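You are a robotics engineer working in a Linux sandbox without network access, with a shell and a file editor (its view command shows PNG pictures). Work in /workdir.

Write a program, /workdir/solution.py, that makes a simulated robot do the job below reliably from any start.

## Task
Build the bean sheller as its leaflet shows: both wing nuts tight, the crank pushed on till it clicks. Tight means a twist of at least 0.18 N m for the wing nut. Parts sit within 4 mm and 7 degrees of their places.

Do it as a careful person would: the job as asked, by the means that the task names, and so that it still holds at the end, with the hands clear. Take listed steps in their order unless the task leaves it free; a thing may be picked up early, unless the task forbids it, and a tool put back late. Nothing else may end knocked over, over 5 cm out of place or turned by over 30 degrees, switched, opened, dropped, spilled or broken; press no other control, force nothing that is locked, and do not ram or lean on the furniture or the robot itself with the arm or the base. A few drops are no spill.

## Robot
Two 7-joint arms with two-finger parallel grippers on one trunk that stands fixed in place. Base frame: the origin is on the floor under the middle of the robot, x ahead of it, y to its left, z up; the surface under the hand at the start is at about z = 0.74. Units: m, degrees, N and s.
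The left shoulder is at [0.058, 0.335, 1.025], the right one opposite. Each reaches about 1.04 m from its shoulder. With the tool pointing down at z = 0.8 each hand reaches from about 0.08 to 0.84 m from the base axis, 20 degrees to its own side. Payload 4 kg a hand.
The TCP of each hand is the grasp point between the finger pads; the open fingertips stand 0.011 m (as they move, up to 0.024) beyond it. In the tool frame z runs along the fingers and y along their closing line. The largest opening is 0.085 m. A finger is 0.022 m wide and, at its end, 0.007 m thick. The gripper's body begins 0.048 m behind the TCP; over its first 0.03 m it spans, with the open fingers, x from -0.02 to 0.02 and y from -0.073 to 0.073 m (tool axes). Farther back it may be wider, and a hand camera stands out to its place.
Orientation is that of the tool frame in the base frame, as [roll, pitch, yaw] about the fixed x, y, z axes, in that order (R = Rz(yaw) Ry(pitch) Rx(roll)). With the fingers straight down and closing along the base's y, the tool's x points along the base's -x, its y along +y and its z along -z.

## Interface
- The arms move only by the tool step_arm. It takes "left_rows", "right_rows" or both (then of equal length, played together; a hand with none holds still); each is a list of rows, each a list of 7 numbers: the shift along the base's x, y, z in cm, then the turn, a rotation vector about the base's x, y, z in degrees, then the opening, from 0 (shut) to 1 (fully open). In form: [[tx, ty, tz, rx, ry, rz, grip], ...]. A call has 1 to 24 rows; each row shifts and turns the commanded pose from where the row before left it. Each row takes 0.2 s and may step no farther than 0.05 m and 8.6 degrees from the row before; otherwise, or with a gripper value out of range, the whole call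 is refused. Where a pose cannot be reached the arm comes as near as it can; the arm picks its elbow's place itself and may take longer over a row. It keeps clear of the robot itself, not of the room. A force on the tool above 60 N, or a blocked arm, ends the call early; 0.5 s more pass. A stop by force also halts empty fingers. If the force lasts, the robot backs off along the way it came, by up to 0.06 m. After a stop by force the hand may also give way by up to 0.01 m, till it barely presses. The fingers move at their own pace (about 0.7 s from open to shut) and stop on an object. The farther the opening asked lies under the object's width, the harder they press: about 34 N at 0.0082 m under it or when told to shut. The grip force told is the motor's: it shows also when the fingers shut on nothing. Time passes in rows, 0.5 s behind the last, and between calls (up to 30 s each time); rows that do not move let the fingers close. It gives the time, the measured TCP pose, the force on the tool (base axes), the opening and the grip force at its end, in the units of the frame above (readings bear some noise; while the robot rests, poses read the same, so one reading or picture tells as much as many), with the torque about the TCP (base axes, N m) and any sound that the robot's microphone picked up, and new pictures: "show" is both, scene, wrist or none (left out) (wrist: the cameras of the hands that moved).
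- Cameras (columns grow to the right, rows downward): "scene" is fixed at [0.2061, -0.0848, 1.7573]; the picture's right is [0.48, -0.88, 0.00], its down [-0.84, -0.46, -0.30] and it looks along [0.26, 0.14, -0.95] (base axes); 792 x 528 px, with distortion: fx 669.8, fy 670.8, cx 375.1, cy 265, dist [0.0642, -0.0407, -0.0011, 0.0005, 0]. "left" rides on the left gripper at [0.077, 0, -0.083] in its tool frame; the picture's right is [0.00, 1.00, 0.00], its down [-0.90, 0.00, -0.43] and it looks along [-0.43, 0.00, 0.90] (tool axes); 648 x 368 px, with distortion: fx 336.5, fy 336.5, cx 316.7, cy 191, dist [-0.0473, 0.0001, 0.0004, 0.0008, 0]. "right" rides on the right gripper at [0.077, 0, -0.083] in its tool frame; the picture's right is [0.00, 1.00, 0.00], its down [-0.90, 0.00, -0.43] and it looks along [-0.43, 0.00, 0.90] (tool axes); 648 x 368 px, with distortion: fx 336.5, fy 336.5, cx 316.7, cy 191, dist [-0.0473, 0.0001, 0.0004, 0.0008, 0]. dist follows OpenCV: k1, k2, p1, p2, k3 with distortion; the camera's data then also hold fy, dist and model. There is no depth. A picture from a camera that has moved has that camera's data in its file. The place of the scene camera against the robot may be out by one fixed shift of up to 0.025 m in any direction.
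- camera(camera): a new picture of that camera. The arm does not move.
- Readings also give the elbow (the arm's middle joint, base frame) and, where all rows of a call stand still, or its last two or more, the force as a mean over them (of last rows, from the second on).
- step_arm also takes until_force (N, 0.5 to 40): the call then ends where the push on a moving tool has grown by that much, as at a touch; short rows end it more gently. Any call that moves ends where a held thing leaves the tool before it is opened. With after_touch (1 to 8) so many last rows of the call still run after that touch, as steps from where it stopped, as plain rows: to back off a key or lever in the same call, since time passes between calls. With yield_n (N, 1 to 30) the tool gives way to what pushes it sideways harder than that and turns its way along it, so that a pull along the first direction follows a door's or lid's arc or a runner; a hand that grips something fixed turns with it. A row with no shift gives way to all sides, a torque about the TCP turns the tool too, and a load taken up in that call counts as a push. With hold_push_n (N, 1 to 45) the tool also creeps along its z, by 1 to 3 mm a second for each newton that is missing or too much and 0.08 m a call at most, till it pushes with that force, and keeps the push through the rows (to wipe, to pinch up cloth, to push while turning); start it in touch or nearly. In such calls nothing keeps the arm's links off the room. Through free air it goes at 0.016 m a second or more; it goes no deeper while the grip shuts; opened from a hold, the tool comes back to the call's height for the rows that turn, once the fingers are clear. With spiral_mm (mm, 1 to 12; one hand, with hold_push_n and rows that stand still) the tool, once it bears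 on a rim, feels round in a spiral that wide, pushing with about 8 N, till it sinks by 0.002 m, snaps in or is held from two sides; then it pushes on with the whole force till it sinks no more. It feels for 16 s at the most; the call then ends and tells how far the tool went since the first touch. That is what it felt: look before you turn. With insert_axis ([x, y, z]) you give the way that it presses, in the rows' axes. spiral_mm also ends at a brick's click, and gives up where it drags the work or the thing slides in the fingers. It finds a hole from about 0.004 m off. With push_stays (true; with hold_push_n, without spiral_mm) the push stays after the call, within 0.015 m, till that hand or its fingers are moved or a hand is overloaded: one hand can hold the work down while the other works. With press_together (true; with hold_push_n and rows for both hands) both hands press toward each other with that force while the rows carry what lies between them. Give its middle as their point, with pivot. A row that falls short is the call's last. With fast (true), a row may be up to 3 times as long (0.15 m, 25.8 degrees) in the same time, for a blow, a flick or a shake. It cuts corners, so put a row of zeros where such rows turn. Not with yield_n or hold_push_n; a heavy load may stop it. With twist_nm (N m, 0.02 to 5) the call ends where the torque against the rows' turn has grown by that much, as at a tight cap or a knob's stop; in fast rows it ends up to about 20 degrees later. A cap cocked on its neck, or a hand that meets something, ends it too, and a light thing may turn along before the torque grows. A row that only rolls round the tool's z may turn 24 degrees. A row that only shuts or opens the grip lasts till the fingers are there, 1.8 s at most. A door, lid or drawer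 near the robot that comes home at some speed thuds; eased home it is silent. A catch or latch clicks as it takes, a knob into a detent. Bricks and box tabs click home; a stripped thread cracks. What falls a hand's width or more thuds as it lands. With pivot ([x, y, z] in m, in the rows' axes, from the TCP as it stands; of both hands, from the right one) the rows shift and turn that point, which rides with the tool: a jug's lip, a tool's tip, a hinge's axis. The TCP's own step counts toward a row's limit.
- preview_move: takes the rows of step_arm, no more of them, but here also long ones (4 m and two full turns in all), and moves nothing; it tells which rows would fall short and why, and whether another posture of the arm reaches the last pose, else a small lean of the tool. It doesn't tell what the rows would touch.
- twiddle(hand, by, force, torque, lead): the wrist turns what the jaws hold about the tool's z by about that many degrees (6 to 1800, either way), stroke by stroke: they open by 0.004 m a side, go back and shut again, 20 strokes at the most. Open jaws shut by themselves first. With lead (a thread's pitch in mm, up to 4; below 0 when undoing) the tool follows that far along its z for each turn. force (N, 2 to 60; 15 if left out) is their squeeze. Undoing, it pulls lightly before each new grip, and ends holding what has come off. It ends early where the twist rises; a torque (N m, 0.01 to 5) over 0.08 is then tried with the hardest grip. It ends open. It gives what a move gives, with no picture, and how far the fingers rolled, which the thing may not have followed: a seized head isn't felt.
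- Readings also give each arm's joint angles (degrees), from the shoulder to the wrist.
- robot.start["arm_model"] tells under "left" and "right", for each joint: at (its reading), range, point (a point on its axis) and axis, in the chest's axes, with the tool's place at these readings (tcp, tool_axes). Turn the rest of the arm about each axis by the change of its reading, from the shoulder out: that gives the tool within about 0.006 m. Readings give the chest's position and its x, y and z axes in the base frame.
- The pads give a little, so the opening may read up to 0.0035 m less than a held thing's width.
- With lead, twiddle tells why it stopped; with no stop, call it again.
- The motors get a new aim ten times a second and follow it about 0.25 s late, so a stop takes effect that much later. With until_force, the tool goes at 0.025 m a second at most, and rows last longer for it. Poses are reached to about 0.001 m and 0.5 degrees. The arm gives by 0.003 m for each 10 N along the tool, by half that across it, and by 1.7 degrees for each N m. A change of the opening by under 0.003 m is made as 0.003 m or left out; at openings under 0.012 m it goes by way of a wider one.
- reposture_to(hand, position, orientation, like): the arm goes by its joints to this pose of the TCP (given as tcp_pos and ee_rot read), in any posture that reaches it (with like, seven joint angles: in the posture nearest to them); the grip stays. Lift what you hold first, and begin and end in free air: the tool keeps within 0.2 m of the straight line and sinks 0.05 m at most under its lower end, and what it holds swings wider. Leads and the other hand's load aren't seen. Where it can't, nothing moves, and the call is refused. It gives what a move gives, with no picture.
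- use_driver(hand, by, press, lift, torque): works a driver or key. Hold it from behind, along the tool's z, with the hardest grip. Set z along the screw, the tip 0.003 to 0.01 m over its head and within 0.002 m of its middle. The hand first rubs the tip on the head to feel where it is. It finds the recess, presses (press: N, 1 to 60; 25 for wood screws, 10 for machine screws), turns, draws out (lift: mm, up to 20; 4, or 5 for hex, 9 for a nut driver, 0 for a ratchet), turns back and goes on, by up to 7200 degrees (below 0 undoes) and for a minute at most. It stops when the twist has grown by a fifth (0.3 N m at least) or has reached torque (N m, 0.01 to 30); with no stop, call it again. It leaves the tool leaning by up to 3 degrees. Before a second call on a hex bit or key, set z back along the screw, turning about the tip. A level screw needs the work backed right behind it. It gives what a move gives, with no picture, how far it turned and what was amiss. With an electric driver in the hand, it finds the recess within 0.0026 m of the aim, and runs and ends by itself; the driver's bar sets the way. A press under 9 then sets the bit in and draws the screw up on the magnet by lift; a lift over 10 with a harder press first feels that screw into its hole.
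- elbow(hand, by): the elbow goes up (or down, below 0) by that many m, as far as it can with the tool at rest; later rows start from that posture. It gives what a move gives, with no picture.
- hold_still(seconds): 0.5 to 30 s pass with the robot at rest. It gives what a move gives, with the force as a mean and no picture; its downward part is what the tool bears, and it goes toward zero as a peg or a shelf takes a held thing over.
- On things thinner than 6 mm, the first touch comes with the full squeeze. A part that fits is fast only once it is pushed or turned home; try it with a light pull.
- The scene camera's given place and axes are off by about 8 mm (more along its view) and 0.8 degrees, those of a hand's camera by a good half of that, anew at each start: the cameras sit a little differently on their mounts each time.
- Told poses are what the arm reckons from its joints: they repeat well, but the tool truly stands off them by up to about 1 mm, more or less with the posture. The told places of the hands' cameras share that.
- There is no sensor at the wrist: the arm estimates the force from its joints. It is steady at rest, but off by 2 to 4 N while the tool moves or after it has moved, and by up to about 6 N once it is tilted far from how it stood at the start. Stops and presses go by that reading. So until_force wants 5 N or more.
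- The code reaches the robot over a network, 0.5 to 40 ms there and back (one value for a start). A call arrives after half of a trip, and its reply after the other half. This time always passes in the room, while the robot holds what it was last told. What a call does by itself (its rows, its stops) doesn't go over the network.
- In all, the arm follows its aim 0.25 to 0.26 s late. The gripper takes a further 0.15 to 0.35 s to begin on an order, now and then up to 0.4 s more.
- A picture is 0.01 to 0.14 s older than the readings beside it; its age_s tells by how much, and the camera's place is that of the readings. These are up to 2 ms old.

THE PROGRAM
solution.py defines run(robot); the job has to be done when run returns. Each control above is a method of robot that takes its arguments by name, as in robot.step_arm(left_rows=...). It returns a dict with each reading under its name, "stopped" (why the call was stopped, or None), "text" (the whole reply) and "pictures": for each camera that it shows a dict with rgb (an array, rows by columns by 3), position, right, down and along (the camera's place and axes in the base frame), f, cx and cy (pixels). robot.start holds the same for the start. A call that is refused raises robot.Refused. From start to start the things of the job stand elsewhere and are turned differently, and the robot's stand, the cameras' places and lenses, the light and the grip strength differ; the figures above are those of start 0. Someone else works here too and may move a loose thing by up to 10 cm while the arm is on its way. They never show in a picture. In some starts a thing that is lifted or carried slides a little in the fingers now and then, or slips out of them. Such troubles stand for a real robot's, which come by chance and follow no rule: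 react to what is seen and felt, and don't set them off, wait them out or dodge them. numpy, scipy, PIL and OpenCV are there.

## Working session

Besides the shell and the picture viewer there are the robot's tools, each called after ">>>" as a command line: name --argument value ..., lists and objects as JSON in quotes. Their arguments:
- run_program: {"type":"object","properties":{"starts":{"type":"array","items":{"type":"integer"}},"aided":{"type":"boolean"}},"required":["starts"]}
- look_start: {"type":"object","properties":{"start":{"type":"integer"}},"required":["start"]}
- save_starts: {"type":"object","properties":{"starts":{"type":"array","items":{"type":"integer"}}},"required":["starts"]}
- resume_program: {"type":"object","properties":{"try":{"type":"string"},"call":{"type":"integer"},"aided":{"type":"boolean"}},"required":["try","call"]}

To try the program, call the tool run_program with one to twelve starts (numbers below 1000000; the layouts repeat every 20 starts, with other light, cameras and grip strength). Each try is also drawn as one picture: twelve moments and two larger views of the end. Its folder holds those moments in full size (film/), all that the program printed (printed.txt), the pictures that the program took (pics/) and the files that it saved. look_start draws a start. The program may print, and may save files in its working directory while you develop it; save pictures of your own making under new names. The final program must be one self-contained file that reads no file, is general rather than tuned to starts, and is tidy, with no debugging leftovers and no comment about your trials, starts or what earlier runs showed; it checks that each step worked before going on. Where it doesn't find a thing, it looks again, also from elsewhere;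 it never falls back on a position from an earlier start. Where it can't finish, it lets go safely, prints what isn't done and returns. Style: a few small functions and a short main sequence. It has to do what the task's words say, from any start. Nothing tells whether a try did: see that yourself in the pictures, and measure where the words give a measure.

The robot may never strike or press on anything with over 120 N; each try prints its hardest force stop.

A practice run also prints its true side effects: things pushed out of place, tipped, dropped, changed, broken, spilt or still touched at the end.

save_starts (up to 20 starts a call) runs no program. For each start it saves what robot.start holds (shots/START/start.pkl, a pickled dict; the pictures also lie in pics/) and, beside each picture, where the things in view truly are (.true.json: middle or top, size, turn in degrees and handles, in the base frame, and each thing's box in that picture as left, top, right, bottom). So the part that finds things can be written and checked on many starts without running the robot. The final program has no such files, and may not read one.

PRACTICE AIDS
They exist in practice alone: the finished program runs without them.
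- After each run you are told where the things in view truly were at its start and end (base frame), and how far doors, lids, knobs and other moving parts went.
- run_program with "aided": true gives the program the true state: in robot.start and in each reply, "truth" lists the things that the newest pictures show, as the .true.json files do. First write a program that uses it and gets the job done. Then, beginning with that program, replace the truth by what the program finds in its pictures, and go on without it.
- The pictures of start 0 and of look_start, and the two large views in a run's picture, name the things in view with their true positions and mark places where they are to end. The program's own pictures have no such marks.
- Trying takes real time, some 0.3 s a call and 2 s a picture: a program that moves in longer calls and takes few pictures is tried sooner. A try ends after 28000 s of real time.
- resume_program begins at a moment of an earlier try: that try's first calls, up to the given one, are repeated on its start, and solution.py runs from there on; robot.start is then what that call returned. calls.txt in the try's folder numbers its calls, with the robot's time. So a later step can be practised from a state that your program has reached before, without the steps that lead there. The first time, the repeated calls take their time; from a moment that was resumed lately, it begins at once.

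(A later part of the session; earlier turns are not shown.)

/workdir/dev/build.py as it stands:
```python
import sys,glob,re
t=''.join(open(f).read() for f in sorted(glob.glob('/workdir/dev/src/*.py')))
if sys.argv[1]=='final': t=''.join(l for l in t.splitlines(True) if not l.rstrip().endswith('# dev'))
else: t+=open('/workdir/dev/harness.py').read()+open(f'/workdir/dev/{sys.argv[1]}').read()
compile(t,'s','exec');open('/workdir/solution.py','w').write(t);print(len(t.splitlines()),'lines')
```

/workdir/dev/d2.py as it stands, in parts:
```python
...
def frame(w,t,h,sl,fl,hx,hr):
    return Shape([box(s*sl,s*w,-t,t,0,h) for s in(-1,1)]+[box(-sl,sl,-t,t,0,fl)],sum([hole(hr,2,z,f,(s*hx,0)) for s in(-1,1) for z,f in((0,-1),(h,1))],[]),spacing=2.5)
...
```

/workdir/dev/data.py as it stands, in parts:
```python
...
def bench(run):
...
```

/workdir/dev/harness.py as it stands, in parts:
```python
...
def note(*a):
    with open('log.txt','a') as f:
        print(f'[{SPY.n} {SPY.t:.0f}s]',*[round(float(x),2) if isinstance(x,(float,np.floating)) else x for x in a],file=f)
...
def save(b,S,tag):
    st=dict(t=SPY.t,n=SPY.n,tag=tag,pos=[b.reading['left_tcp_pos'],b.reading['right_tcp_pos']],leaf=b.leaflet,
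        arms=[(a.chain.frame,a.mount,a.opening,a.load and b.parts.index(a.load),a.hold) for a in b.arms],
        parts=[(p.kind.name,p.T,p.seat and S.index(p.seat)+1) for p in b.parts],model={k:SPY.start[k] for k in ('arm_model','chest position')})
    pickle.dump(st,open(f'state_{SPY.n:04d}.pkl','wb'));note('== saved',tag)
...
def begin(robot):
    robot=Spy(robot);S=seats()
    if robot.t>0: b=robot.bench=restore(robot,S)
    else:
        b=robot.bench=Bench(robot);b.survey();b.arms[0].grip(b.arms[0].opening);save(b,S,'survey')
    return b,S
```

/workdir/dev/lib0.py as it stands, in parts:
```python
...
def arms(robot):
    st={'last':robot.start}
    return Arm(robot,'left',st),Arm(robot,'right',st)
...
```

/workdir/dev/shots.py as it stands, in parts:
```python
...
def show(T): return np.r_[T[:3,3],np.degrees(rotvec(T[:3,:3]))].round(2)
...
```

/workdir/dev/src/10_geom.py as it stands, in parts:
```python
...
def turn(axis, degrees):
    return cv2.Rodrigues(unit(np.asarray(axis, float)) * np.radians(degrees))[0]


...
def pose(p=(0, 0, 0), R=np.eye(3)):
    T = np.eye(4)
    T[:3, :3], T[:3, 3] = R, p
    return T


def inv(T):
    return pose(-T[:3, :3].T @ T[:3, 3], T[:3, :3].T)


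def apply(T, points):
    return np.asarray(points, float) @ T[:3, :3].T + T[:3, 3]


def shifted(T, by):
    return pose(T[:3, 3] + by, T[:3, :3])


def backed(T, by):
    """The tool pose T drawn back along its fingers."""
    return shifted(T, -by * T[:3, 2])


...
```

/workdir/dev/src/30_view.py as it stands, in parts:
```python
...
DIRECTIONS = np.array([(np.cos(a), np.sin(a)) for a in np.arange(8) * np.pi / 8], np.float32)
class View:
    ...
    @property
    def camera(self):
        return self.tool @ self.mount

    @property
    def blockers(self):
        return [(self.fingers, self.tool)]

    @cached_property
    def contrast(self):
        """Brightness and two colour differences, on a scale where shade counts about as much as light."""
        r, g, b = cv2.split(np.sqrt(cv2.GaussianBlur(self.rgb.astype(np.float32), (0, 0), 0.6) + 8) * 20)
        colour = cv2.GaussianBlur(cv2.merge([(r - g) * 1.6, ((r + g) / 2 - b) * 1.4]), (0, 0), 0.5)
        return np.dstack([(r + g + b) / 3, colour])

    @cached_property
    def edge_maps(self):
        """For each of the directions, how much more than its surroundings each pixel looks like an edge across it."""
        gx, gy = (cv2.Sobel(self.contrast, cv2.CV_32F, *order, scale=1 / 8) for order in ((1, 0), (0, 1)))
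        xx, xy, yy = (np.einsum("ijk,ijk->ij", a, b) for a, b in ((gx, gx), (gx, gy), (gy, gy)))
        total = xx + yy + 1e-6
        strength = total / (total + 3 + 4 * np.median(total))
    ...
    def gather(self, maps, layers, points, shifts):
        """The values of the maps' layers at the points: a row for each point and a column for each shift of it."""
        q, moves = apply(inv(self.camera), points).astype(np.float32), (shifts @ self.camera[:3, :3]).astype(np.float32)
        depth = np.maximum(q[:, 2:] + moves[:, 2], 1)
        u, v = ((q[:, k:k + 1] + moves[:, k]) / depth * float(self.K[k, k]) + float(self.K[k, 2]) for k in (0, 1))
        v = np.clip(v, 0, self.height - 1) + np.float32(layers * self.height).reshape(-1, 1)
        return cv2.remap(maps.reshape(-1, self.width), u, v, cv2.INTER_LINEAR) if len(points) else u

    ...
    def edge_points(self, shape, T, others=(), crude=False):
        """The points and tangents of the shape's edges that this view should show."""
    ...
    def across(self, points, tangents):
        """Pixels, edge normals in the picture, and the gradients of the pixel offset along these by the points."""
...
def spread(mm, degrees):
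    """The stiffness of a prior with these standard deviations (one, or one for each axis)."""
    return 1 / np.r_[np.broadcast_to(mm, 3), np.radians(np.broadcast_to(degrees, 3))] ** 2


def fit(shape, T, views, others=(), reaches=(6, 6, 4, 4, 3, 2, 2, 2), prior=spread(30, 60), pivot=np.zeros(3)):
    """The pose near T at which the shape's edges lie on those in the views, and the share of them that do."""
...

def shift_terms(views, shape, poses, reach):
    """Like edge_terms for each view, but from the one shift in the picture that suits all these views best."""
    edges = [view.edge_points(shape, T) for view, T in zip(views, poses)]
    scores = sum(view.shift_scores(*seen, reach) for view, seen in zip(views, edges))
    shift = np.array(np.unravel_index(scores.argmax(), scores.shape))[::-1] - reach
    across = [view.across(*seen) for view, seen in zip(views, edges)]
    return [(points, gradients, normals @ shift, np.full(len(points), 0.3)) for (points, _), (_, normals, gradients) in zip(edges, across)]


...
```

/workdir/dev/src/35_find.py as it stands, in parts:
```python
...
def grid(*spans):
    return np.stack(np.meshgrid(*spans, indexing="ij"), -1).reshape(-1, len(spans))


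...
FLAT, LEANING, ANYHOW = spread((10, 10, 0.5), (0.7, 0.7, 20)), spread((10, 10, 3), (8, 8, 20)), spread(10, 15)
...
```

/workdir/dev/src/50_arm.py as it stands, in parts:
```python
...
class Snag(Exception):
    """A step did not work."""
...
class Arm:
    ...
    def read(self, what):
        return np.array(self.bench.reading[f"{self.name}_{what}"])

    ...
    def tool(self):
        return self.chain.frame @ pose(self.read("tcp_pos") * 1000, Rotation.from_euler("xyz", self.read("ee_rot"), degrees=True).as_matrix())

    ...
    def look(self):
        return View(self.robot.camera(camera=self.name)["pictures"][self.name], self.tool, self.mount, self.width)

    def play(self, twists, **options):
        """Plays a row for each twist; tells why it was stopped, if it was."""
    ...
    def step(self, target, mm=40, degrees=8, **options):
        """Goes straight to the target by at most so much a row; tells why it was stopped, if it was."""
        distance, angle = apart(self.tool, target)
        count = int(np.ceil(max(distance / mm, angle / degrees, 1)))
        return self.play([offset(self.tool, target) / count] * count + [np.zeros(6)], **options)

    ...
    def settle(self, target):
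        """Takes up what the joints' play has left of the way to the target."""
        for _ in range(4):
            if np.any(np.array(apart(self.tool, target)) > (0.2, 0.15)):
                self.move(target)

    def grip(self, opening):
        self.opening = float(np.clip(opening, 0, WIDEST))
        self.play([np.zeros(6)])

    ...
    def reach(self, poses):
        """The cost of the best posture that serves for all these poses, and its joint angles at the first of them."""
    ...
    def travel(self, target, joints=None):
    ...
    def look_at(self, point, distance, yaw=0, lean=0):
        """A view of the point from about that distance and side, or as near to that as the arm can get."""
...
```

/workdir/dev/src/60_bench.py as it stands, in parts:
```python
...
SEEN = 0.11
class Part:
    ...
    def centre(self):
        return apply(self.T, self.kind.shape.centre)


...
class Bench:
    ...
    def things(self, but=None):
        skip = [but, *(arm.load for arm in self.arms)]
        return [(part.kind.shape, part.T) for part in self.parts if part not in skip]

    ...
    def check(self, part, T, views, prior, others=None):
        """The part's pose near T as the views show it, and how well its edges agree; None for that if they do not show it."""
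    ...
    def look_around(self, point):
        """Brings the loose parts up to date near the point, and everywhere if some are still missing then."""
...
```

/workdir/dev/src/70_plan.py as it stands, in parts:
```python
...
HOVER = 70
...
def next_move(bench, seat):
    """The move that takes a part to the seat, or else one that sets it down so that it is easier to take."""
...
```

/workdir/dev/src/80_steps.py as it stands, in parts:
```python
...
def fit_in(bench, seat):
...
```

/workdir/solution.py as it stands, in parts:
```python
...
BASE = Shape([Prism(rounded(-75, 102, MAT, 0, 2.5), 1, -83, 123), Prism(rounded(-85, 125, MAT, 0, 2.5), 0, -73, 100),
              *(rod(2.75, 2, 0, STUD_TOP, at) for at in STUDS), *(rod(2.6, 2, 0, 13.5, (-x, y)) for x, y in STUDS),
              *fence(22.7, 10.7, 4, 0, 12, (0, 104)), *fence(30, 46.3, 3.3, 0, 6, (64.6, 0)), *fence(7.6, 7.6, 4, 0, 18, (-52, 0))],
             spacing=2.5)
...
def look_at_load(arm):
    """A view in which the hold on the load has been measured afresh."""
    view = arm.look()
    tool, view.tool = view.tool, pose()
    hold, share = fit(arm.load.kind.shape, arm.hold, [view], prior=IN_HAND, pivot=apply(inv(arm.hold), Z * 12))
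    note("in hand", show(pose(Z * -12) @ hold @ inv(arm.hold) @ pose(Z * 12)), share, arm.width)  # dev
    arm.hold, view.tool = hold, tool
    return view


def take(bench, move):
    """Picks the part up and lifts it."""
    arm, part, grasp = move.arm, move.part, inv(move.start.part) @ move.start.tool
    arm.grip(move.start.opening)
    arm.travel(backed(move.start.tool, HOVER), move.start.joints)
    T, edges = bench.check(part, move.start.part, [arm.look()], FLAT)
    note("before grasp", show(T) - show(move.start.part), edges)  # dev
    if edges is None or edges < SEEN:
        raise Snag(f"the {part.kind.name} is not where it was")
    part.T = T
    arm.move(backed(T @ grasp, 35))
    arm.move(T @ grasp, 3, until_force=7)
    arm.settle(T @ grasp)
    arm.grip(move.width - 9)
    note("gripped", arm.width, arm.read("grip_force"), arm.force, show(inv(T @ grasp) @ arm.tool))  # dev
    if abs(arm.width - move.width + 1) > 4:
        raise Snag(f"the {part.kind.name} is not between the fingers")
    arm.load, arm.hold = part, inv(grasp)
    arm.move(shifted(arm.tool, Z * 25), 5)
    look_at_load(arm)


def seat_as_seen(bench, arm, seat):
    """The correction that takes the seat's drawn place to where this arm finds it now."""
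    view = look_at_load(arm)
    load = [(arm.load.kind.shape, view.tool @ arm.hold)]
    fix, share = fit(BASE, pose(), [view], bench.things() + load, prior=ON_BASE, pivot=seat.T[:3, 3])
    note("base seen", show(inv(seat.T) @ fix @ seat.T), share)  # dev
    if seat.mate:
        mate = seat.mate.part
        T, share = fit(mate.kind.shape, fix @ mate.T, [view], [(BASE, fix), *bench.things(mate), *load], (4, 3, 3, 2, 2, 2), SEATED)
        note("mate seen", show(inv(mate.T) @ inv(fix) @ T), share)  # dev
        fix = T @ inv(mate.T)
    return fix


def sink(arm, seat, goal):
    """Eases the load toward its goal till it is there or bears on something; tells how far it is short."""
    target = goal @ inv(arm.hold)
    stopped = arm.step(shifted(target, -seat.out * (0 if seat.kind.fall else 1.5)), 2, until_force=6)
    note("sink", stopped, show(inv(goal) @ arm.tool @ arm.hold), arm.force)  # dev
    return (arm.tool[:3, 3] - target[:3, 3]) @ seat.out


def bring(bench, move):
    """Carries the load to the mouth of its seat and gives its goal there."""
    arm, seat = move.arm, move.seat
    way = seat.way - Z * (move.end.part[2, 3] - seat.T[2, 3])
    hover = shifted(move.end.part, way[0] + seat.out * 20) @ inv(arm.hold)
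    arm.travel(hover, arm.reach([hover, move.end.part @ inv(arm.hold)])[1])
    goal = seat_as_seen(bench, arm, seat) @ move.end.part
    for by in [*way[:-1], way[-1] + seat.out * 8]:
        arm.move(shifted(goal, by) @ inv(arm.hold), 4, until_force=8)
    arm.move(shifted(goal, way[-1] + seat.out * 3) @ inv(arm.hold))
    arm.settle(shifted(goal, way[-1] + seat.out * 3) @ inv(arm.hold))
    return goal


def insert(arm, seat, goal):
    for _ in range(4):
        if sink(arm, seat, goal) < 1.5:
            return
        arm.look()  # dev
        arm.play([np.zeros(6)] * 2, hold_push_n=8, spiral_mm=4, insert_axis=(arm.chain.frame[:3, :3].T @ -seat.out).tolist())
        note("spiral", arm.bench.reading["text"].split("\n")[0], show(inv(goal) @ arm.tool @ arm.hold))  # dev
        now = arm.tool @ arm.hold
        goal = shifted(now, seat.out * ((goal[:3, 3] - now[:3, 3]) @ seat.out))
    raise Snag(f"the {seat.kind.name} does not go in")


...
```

View /workdir/pics/leaf2.png

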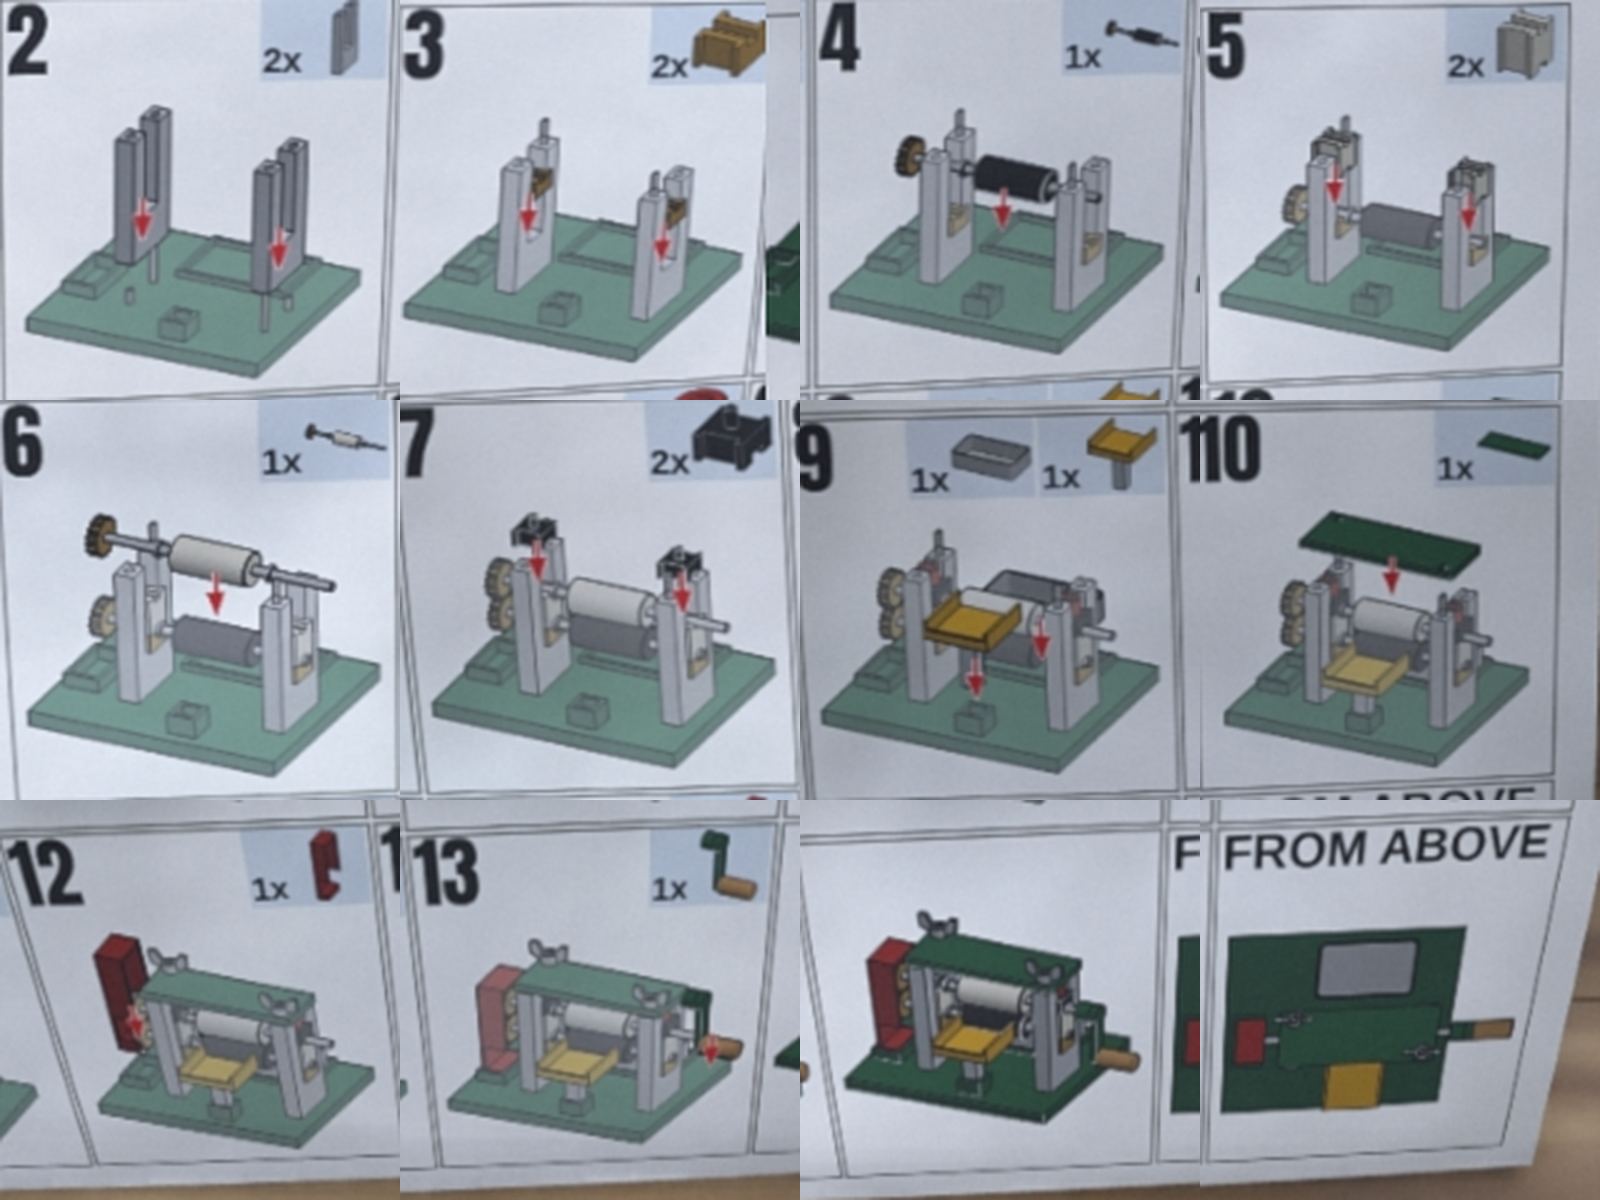

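```bash
cd /workdir/dev; cat > e6.py <<'EOF'
def run(robot):
    b,S=begin(robot)
    try:
        for i,seat in enumerate(S[:15]):
            if seat.part: continue
            fit_in(b,seat);b.arms[0].grip(b.arms[0].opening);save(b,S,f'{i} {seat.kind.name}')
    except Snag as e: print('snag',e);note('SNAG',e)
    print('cpu',time.process_time())
EOF
cat regen.txt; cat ../runs/010_start36/log.txt | head -120
```

```text
[11 50s] align left [ 4.65 -0.27  0.47] 0.6
[28 147s] align right [5.43 0.91 0.83] 0.51
[38 173s] leaflet [165.48  16.99 -23.21] 0.48
[38 173s] found top plate [-170.68  294.67   -3.73   -0.29    0.59   -0.04] [0.47 0.83]
[38 173s] found gear guard [149.6  295.52 -25.    -0.05  -0.11 102.39] [0.32 0.36]
[38 173s] found feed chute [ 72.43 345.31 -12.81   0.65  -0.26 101.31] [0.32 0.95]
[38 173s] found crank [-120.46 -185.44   -2.83   -0.1    -0.27   -0.26] [0.36 0.3 ]
[38 173s] found white roller [-95.89 294.33   7.22  -0.47  -0.     0.05] [0.29 0.8 ]
[38 173s] found black roller [-26.01 294.21   6.8   -0.23   0.    -0.21] [0.27 0.78]
[38 173s] found pod pan [-175.86   95.74  -13.09    2.5    -0.86  100.09] [0.26 0.57]
[38 173s] found side frame [  69.62  249.3   -12.98   -0.33   -0.09 -179.88] [0.3  0.45]
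[38 173s] found side frame [  69.21  189.75  -12.59   -0.54   -0.09 -179.87] [0.23 0.23]
[38 173s] found red buffer [  67.18 -341.4   -12.48   -0.44    0.13  180.  ] [0.48 0.8 ]
[38 173s] found red buffer [  22.   -364.84  -12.3    -0.3     0.41  180.  ] [0.47 0.74]
[38 173s] found brass bearing [  59.66 -127.93  -12.55    0.11   -0.5    45.4 ] [0.26 0.41]
[38 173s] found brass bearing [ 141.15 -295.02  -24.98   -0.49   -0.23   88.92] [0.2 0.4]
[38 173s] found black bearing [  33.43 -295.31  -12.79   -0.1    -0.27   63.59] [0.28 0.7 ]
[38 173s] found black bearing [ 148.62 -361.59  -25.53   -0.05    0.58  162.3 ] [0.24 0.54]
[38 173s] found white bearing [ 146.96 -234.09  -25.21   -0.43   -0.62   48.45] [0.22 0.2 ]
[38 173s] found white bearing [  80.44 -196.21  -12.42   -0.5     0.53  177.86] [0.27 0.2 ]
[38 173s] found wing nut [-164.02 -137.     -5.01   89.15  -13.65  -14.23] [0.29 0.28]
[38 173s] found wing nut [-101.72 -400.9    -5.6    25.52 -113.38 -113.03] [0.28 0.4 ]
[39 197s] == saved survey
[39 197s] move side frame left 2.2 [  70.02  249.41   97.06 -127.07 -127.34    0.29] [   0.     62.    110.04  127.28 -127.28    0.  ] True
[43 205s] before grasp [ 0.38  0.11 -0.43  0.05  0.39  0.04] 0.34
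[50 214s] gripped 60.1 35.8 [ 0.5 -0.4  1.2] [-0.04 -0.09  0.19 -0.3  -0.39 -0.29]
[52 216s] in hand [-0.33  0.   -0.    0.23  0.59  0.32] 0.67 60.1
[55 226s] in hand [ 0.18 -0.07  0.08 -0.19 -0.15  0.04] 0.56 60.1
[55 226s] base seen [ 0.15 -0.69 -0.01 -0.02 -0.04  0.04] 0.56
[62 236s] sink stopped in row 12 (left hand): the force on the tool changed by as much as was asked; the commanded pose now lies on the row's line, as far along as the tool got [ -0.13  -0.24 126.42  -0.12   0.28  -0.15] [ 0.   0.6 -1.8]
[64 246s] spiral time_s: 245.9 [ 0.9   0.1  46.22 -0.22 -0.42 -0.06]
[65 251s] sink stopped in row 24 (left hand): the force on the tool changed by as much as was asked; the commanded pose now lies on the row's line, as far along as the tool got [-0.27 -0.11  0.72 -0.    0.1   0.  ] [ 0.1  0.  -0.9]
[69 255s] seated [ 0.84 -0.38  0.02 -0.09  0.15  0.27] 0.06
[70 256s] == saved 0 side frame
[70 256s] move side frame left 1.7 [  69.86  189.86   97.46 -127.   -127.28    0.44] [   0.    -62.    110.04  127.28 -127.28    0.  ] True
[73 266s] before grasp [ 0.42 -0.15 -0.62  0.3   0.49  0.12] 0.37
[80 275s] gripped 60.1 38.7 [1.  0.5 0.2] [-0.5   0.38 -0.92 -0.17  0.24  0.3 ]
[82 277s] in hand [-0.2  -0.03  1.18 -0.07 -0.18 -0.17] 0.65 60.1
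[85 287s] in hand [ 0.26 -0.06  0.06 -0.21 -0.11 -0.02] 0.67 60.1
[85 287s] base seen [ 0.36 -0.43  0.13  0.07 -0.01 -0.14] 0.46
[95 310s] sink None [-0.92  0.61  0.52  0.22  0.17 -0.33] [-0.3 -0.3  3.2]
[99 315s] seated [0. 0. 0. 0. 0. 0.] None
[100 315s] == saved 1 side frame
[100 315s] move brass bearing left 8.3 [  58.79 -128.75   18.32  -63.86  152.64    8.56] [ -0.94  62.    79.88   0.   165.    -0.  ] True
[105 328s] before grasp [ 1.13 -0.35 -0.42 -0.2  -0.14 -0.81] 0.39
[112 337s] gripped 24.1 38.2 [ 1.1 -0.1  0.1] [ 0.12 -0.8  -0.29  0.24 -0.01 -0.12]
[114 338s] in hand [-1.3  -0.01  0.65  0.19  0.34  0.22] 0.57 24.1
[118 345s] in hand [-0.22  0.01  0.17  0.31  0.24  0.06] 0.62 24.1
[118 345s] base seen [ 0.7  -0.59  0.28 -0.11  0.08 -0.05] 0.54
[118 345s] mate seen [ 0.97 -0.43  0.01  0.09  0.17  0.16] 0.61
[126 360s] sink None [ 0.5  -0.06  0.18 -0.57 -0.31  0.1 ] [0.3 1.3 0.1]
[130 364s] seated [0. 0. 0. 0. 0. 0.] None
[131 365s] == saved 2 brass bearing
[131 365s] move brass bearing right 11.6 [ 140.92 -294.94    4.14  179.83   -1.69    0.72] [-160.    -30.     17.12  127.28 -127.28    0.  ] False
[136 399s] before grasp [ 0.06 -0.84 -0.06  0.61  0.56  0.7 ] 0.34
[143 409s] gripped 28.1 42.4 [ 1.9   1.19 -1.  ] [-0.25  0.71  1.22 -0.08  0.06  0.12]
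[145 411s] in hand [-0.88 -0.05 -0.11  0.36 -1.12  0.16] 0.54 28.1
[149 423s] in hand [-0.16 -0.01  0.28 -0.11 -0.27 -0.09] 0.49 28.1
[151 426s] set down None [ 0.48 -0.09 -0.85  0.08  0.07 -0.28] [ 2.7   1.29 -0.1 ]
[155 431s] lies [ 0.44 -1.61 -0.21  0.41  0.12  0.75] 0.33
[155 431s] move brass bearing right 4.9 [-159.5   -31.81   16.7  -179.58   -1.18    0.19] [ -0.   -62.    98.91 180.     0.     0.  ] True
[158 439s] before grasp [ 0.21 -0.28 -0.23  0.05  0.36  0.03] 0.34
[165 448s] gripped 24.1 35.6 [ 3.2   1.19 -0.1 ] [ 0.01 -0.35 -0.7  -0.08  0.35  0.48]
[167 450s] in hand [-0.56 -0.02  1.19 -0.1  -0.13 -0.26] 0.5 24.1
[171 455s] in hand [-0.55 -0.05  0.81 -0.02 -0.74 -0.23] 0.53 24.1
[171 455s] base seen [-0.61 -0.33 -0.06  0.04 -0.02 -0.07] 0.45
[171 455s] mate seen [-0.58  0.45  0.02 -0.04 -0.16 -0.42] 0.53
[179 468s] sink None [-0.18  0.69  0.22  0.05  0.18 -0.21] [ 4.81  1.78 -0.4 ]
[183 472s] seated [0. 0. 0. 0. 0. 0.] None
[184 473s] == saved 3 brass bearing
[184 473s] move black roller left 0.8 [-25.99 300.25  16.73 127.4  126.93  -0.25] [  0.     6.    65.95 127.28 127.28  -0.  ] True
[188 485s] before grasp [ 0.66 -0.57 -0.46  0.62  0.    0.26] 0.34
[195 494s] gripped 28.8 32.8 [1.6 0.5 0.4] [-1.04  0.4  -0.29 -0.02  0.01  0.  ]
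[197 496s] in hand [0.05 0.02 0.55 0.18 0.2  0.03] 0.49 28.8
[201 501s] in hand [ 0.12  0.01 -0.    0.09 -0.87 -0.04] 0.5 28.8
[201 501s] base seen [ 0.07 -0.03 -0.01 -0.02 -0.12  0.1 ] 0.56
[209 513s] sink stopped in row 6 (left hand): the force on the tool changed by as much as was asked; the commanded pose now lies on the row's line, as far along as the tool got [ 0.53 -0.21  5.24  0.05 -0.03  0.05] [-0.1 -0.4  1.5]
[211 530s] spiral time_s: 529.5 [-0.94 -1.1  -0.05 -1.05  0.07  0.65]
[212 530s] sink None [-0.    0.   -0.05 -0.    0.   -0.  ] [0.5 0.7 2.1]
[216 536s] seated [0. 0. 0. 0. 0. 0.] None
[217 536s] == saved 4 black roller
[217 536s] move white bearing left 3.8 [  77.58 -195.93   17.61    3.    164.65   -0.9 ] [  2.69  62.   101.05 178.46   0.   -23.49] True
[222 556s] before grasp [ 1.04  0.02 -0.25  0.32 -0.14  1.46] 0.41
[229 565s] gripped 24.1 34.5 [-0.1 -0.  -1.1] [ 0.77  0.22 -0.19 -0.35 -0.01  0.04]
[231 567s] in hand [-1.24  0.05  0.5  -0.14  0.43 -0.15] 0.55 24.1
[235 579s] in hand [-0.03  0.01  0.05  0.19  0.14  0.06] 0.55 24.1
[235 579s] base seen [ 0.04 -0.37  0.28 -0.07 -0.04  0.03] 0.44
[235 579s] mate seen [-1.    0.38  0.01  0.07 -0.11  0.57] 0.72
[243 591s] sink None [ 0.53 -0.38 -0.12 -0.11 -0.24  0.26] [-1.4  0.5 -0.5]
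[247 595s] seated [0. 0. 0. 0. 0. 0.] None
[248 596s] == saved 5 white bearing
[248 596s] move white bearing right 5.0 [ 146.46 -234.     13.69  163.77   73.68    0.95] [ -0.   -62.    97.91 180.     0.     0.  ] True
[253 617s] before grasp [-0.56 -0.79  0.18 -0.01  0.41 -0.2 ] 0.45
[260 626s] gripped 24.1 37.7 [ 0.51  1.6  -0.1 ] [ 0.28 -0.96 -0.47 -0.31 -0.04  0.04]
[262 628s] in hand [-0.22 -0.1  -0.08  0.53  0.05  0.02] 0.46 24.1
[266 634s] in hand [ 0.05  0.06  0.07  0.18  0.01 -0.1 ] 0.51 24.1
[266 634s] base seen [-0.56 -0.25 -0.23  0.03 -0.11  0.01] 0.45
[266 634s] mate seen [-0.05  0.7   0.01 -0.06 -0.1   0.11] 0.54
[274 647s] sink None [-0.05  0.34 -1.19  0.13 -0.02 -0.33] [ 1.51  2.79 -0.2 ]
[278 651s] seated [0. 0. 0. 0. 0. 0.] None
[279 652s] == saved 6 white bearing
[279 652s] move white roller left 0.8 [-95.9  300.41  17.12 126.99 127.1   -0.52] [  0.     6.    96.95 127.28 127.28  -0.  ] True
[284 665s] before grasp [ 0.55 -0.09 -0.65  0.73 -0.01  0.  ] 0.33
[291 675s] gripped 28.8 33.3 [2.1 0.5 0. ] [ 0.18  0.09  0.36 -0.11  0.14 -0.1 ]
[293 676s] in hand [-1.24  0.01 -0.    0.01 -1.73  0.14] 0.38 28.8
[297 682s] in hand [ 0.1  -0.   -0.26 -0.06  0.85 -0.03] 0.49 28.8
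[297 682s] base seen [ 0.19 -0.1  -0.07 -0.02 -0.12  0.1 ] 0.55
[305 692s] sink None [ 0.21 -0.55  0.61 -0.27  0.05  0.23] [-0.2  0.9  2.4]
[309 696s] seated [0. 0. 0. 0. 0. 0.] None
[310 697s] == saved 7 white roller
[310 697s] move black bearing right 7.9 [  33.71 -294.5    17.09   88.01 -142.05   11.73] [ -0.94  62.   132.88 178.46  -0.    23.49] True
[314 706s] before grasp [ 0.11 -0.13 -0.07  0.   -0.03  0.11] 0.32
[321 716s] gripped 24.1 38.3 [ 0.9  0.6 -0.1] [ 0.43  0.8  -0.09  0.03  0.22  0.42]
[323 717s] in hand [-0.95 -0.08  0.12 -0.16 -1.1   0.24] 0.48 24.1
[327 725s] in hand [-0.06  0.01  0.13 -0.01  0.48  0.24] 0.35 24.1
[327 725s] base seen [-0.15 -0.23  0.64 -0.21 -0.13 -0.04] 0.42
[327 725s] mate seen [-0.61  0.31  0.01  0.01 -0.07  0.62] 0.64
[334 734s] sink None [ 0.27  0.23  0.45 -0.36 -0.24  0.17] [2.11 2.89 2.  ]
[338 738s] seated [0. 0. 0. 0. 0. 0.] None
[339 739s] == saved 8 black bearing
```

```bash
cd /workdir/dev; cat regen.txt; python3 - <<'EOF'
import re
def sub(f,a,b,n=1):
    t=open(f).read();assert a in t,(f,a);open(f,'w').write(t.replace(a,b,n))
sub('src/30_view.py','''    @cached_property
    def tints(self):''','''    @cached_property
    def soft_edge_maps(self):
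        return np.array([cv2.GaussianBlur(layer, (0, 0), 2) for layer in self.edge_maps])

    @cached_property
    def tints(self):''')
sub('src/30_view.py','''def shift_terms(''','''def support(shape, T, views, others=(), shifts=None):
    """How clearly the views show the shape's edges at T; or, more loosely, at each shift of T."""
    total, count = 0, 12
    for view in views:
        points, tangents = view.edge_points(shape, T, others)
        directions = np.abs(view.across(points, tangents)[1] @ DIRECTIONS.T).argmax(1)
        maps, moves = (view.edge_maps, np.zeros((1, 3))) if shifts is None else (view.soft_edge_maps, shifts)
        total, count = total + view.gather(maps, directions, points, moves).sum(0), count + len(points)
    return (total[0] if shifts is None else total) / count


def locate(shape, trials, shifts, views, others, prior, pivot=np.zeros(3)):
    """The best fit from the trial poses and their shifts, with its support; the first trial is the expected pose."""
    scores = np.array([support(shape, T, views, others, shifts) for T in trials])
    starts = [trials[0], *(shifted(trials[k], shifts[scores[k].argmax()]) for k in np.argsort(-scores.max(1))[:3])]
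    fits = [fit(shape, T, views, others, (5, 4, 3, 3, 2, 2), prior, pivot)[0] for T in starts]
    supports = np.array([support(shape, T, views, others) for T in fits])
    best = np.argmax(supports * (1.08, 1, 1, 1)[:len(fits)])
    return fits[best], supports[best]


def shift_terms(''')
EOF
cat > src/80_steps.py <<'EOF'


# ---------------------------------------------------------------- handling parts

IN_HAND = spread((2, 0.6, 0.7), (1, 4, 1))
ON_BASE = spread((1, 1, 0.7), 0.2)
SEATED = spread((0.7, 0.7, 0.1), (0.2, 0.2, 1))
SLIDES = grid(np.arange(-10, 10.5), [0], np.arange(-6, 14.5))
NUDGES = grid(np.arange(-2, 2.5), np.arange(-2, 2.5), [0])


def look_at_load(arm):
    """A view in which the hold on the load has been measured afresh."""
    view, shape, pinch = arm.look(), arm.load.kind.shape, Z * 12
    tool, view.tool = view.tool, pose()
    swings = sorted(np.arange(-8, 9) * np.clip(90 / shape.radius, 1.5, 3), key=abs)
    trials = [pose(pinch, turn(Y, swing)) @ pose(-pinch) @ arm.hold for swing in swings]
    hold, seen = locate(shape, trials, SLIDES, [view], (), IN_HAND, apply(inv(arm.hold), pinch))
    note("in hand", show(pose(Z * -12) @ hold @ inv(arm.hold) @ pose(Z * 12)), seen, arm.width)  # dev
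    arm.hold, view.tool = hold, tool
    return view


def holding(arm, width):
    return abs(arm.width - width + 1) < 4


def take(bench, move):
    """Picks the part up and lifts it."""
    arm, part, grasp = move.arm, move.part, inv(move.start.part) @ move.start.tool
    arm.grip(move.start.opening)
    arm.travel(backed(move.start.tool, HOVER), move.start.joints)
    T, edges = bench.check(part, move.start.part, [arm.look()], FLAT)
    note("before grasp", show(T) - show(move.start.part), edges)  # dev
    if edges is None or edges < SEEN:
        raise Snag(f"the {part.kind.name} is not where it was")
    part.T = T
    arm.move(backed(T @ grasp, 35))
    arm.move(T @ grasp, 3, until_force=7)
    arm.settle(T @ grasp)
    arm.grip(move.width - 9)
    note("gripped", arm.width, arm.read("grip_force"), arm.force, show(inv(T @ grasp) @ arm.tool))  # dev
    if not holding(arm, move.width):
        raise Snag(f"the {part.kind.name} is not between the fingers")
    arm.load, arm.hold = part, shifted(inv(grasp), (inv(arm.tool) @ T @ grasp)[:3, 3] * (1, 0, 1))
    arm.move(shifted(arm.tool, Z * 25), 5)
    look_at_load(arm)


def seat_as_seen(bench, arm, seat):
    """The correction that takes the seat's drawn place to where this arm finds it now."""
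    view = look_at_load(arm)
    load = [(arm.load.kind.shape, view.tool @ arm.hold)]
    fix, share = fit(BASE, pose(), [view], bench.things() + load, prior=ON_BASE, pivot=seat.T[:3, 3])
    note("base seen", show(inv(seat.T) @ fix @ seat.T), share)  # dev
    if seat.mate:
        mate = seat.mate.part
        T, share = fit(mate.kind.shape, fix @ mate.T, [view], [(BASE, fix), *bench.things(mate), *load], (4, 3, 3, 2, 2, 2), SEATED)
        note("mate seen", show(inv(mate.T) @ inv(fix) @ T), share)  # dev
        fix = T @ inv(mate.T)
    return fix


def sink(arm, seat, goal):
    """Eases the load toward its goal till it is there or bears on something; tells how far it is short."""
    target = goal @ inv(arm.hold)
    stopped = arm.step(shifted(target, -seat.out * (0 if seat.kind.fall else 1.5)), 2, until_force=6)
    note("sink", stopped and stopped[:60], show(inv(goal) @ arm.tool @ arm.hold), arm.force)  # dev
    return (arm.tool[:3, 3] - target[:3, 3]) @ seat.out


def bring(bench, move):
    """Carries the load to the mouth of its seat and gives its goal there."""
    arm, seat = move.arm, move.seat
    way = seat.way - Z * (move.end.part[2, 3] - seat.T[2, 3])
    hover = shifted(move.end.part, way[0] + seat.out * 20) @ inv(arm.hold)
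    arm.travel(hover, arm.reach([hover, move.end.part @ inv(arm.hold)])[1])
    goal = seat_as_seen(bench, arm, seat) @ move.end.part
    for by in [*way[:-1], way[-1] + seat.out * 8]:
        arm.move(shifted(goal, by) @ inv(arm.hold), 4, until_force=8)
    arm.move(shifted(goal, way[-1] + seat.out * 3) @ inv(arm.hold))
    arm.settle(shifted(goal, way[-1] + seat.out * 3) @ inv(arm.hold))
    return goal


def insert(arm, seat, goal):
    for _ in range(4):
        if sink(arm, seat, goal) < 2:
            return
        arm.look()  # dev
        arm.play([np.zeros(6)] * 2, hold_push_n=8, spiral_mm=4, insert_axis=(arm.chain.frame[:3, :3].T @ -seat.out).tolist())
        note("spiral", show(inv(goal) @ arm.tool @ arm.hold))  # dev
        now = arm.tool @ arm.hold
        goal = shifted(now, seat.out * ((goal[:3, 3] - now[:3, 3]) @ seat.out))
    raise Snag(f"the {seat.kind.name} does not go in")


def let_go(arm, opening):
    part, part.T = arm.load, arm.tool @ arm.hold
    arm.grip(opening)
    arm.load = None
    arm.move(backed(arm.tool, 25), 5)
    arm.move(backed(arm.tool, HOVER - 25))
    return part


def set_down(bench, move):
    arm = move.arm
    hover = shifted(move.end.part, Z * 30) @ inv(arm.hold)
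    arm.travel(hover, arm.reach([hover, move.end.tool])[1])
    look_at_load(arm)
    arm.move(shifted(move.end.part, Z * 6) @ inv(arm.hold))
    stopped = arm.step(shifted(move.end.part, -Z) @ inv(arm.hold), 1, until_force=5)
    note("set down", stopped and stopped[:60], show(inv(move.end.part) @ arm.tool @ arm.hold), arm.force)  # dev
    part = let_go(arm, move.end.opening)
    part.T, edges = bench.check(part, move.end.part, [arm.look()], FLAT)
    note("lies", show(part.T) - show(move.end.part), edges)  # dev


def put_in(bench, move):
    arm, seat = move.arm, move.seat
    goal = bring(bench, move)
    insert(arm, seat, goal)
    part = let_go(arm, move.end.opening)
    part.T, part.seat, seat.part = shifted(move.end.part, Z * (seat.T[2, 3] - move.end.part[2, 3])), seat, part
    trials = [shifted(part.T, Z * z) for z in range(0, seat.kind.fall + 8, 2)]
    for k in range(2):
        view = arm.look() if k == 0 else arm.look_at(part.centre, 200, -60 * np.sign(part.centre[1] or arm.side), -20)
        T, seen = locate(part.kind.shape, trials, NUDGES, [view], [(BASE, pose()), *bench.things(part)], spread(1.5, 2))
        note("seated", show(inv(part.T) @ T), seen, len(view.edge_points(part.kind.shape, T, [(BASE, pose()), *bench.things(part)])[0]))  # dev


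def recover(bench, move):
    """Frees the hand after a snag and finds out afresh where the loose parts are."""
    arm = move.arm
    arm.look()  # dev
    if arm.load and holding(arm, move.width):
        raise Snag("stuck with load")
    point = arm.tool[:3, 3]
    if arm.load:
        bench.parts.remove(arm.load)
        arm.load = None
    arm.grip(move.start.opening)
    arm.move(backed(arm.tool, 25), 5)
    bench.look_around(point)


def fit_in(bench, seat):
    for _ in range(8):
        move = next_move(bench, seat)
        note("move", seat.kind.name, move.arm.name, round(move.cost, 1), show(move.start.tool), show(move.end.tool), bool(move.seat))  # dev
        try:
            take(bench, move)
            (put_in if move.seat else set_down)(bench, move)
        except Snag as snag:
            note("SNAG", snag)  # dev
            recover(bench, move)
        if seat.part:
            return
    raise Snag(f"the {seat.kind.name} could not be fitted")
EOF
python3 build.py e6.py; sleep 120; cat regen.txt
```

```text
_start6 [145.19  29.41 -25.3 ] [ 0.03 -0.08 -0.95] 0.48 2.5
start22 [162.53  18.38 -25.19] [-0.13 -0.39  4.67] 0.57 2.5
start20 [166.05 -24.06 -25.16] [ 0.02 -0.49  2.69] 0.55 1.9
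start23 [185.15 -20.37 -25.28] [0.07 0.32 5.18] 0.5 2.0
start21 [176.02  74.21 -25.23] [-0.06 -0.27  1.7 ] 0.55 1.9
start24 [160.36  -1.8  -25.34] [-0.05 -0.21  2.36] 0.55 1.9
start25 [181.86 -41.82 -25.22] [ 0.08 -0.18 -3.94] 0.54 1.9
start29 [158.31   7.06 -25.06] [ 0.03 -0.22  1.75] 0.49 2.0
start27 [156.78  35.38 -25.34] [-0.03 -0.07 -3.99] 0.53 1.9
start30 [177.82  64.01 -25.44] [-0.11  0.02 -0.94] 0.44 1.9
start28 [187.11  83.72 -25.28] [-0.1  -0.36 -9.53] 0.48 2.0
start31 [145.57   0.35 -25.2 ] [-0.04 -0.08  1.15] 0.5 1.9
start35 [172.89  10.18 -25.11] [-0.06 -0.17  1.39] 0.48 1.9
start32 [156.93  -1.19 -25.03] [-0.02 -0.17  2.66] 0.42 1.9
start36 [166.03  17.04 -25.1 ] [-0.01 -0.33  4.67] 0.46 1.9
start33 [183.32  33.48 -24.94] [-0.05 -0.79  7.32] 0.55 1.9
start37 [176.01   9.52 -25.24] [-0.05 -0.31 -1.38] 0.51 1.9
start34 [177.57  57.64 -25.11] [-0.03  0.01  1.76] 0.58 1.9
start38 [139.98  14.89 -24.75] [-0.09 -0.34 -0.08] 0.48 1.9
start39 [166.48   2.92 -25.2 ] [-0.05  0.34  3.34] 0.45 1.8
1476 lines
_start6 [145.19  29.41 -25.3 ] [ 0.03 -0.08 -0.95] 0.48 2.5
start22 [162.53  18.38 -25.19] [-0.13 -0.39  4.67] 0.57 2.5
start20 [166.05 -24.06 -25.16] [ 0.02 -0.49  2.69] 0.55 1.9
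start23 [185.15 -20.37 -25.28] [0.07 0.32 5.18] 0.5 2.0
start21 [176.02  74.21 -25.23] [-0.06 -0.27  1.7 ] 0.55 1.9
start24 [160.36  -1.8  -25.34] [-0.05 -0.21  2.36] 0.55 1.9
start25 [181.86 -41.82 -25.22] [ 0.08 -0.18 -3.94] 0.54 1.9
start29 [158.31   7.06 -25.06] [ 0.03 -0.22  1.75] 0.49 2.0
start27 [156.78  35.38 -25.34] [-0.03 -0.07 -3.99] 0.53 1.9
start30 [177.82  64.01 -25.44] [-0.11  0.02 -0.94] 0.44 1.9
start28 [187.11  83.72 -25.28] [-0.1  -0.36 -9.53] 0.48 2.0
start31 [145.57   0.35 -25.2 ] [-0.04 -0.08  1.15] 0.5 1.9
start35 [172.89  10.18 -25.11] [-0.06 -0.17  1.39] 0.48 1.9
start32 [156.93  -1.19 -25.03] [-0.02 -0.17  2.66] 0.42 1.9
start36 [166.03  17.04 -25.1 ] [-0.01 -0.33  4.67] 0.46 1.9
start33 [183.32  33.48 -24.94] [-0.05 -0.79  7.32] 0.55 1.9
start37 [176.01   9.52 -25.24] [-0.05 -0.31 -1.38] 0.51 1.9
start34 [177.57  57.64 -25.11] [-0.03  0.01  1.76] 0.58 1.9
start38 [139.98  14.89 -24.75] [-0.09 -0.34 -0.08] 0.48 1.9
start39 [166.48   2.92 -25.2 ] [-0.05  0.34  3.34] 0.45 1.8
```

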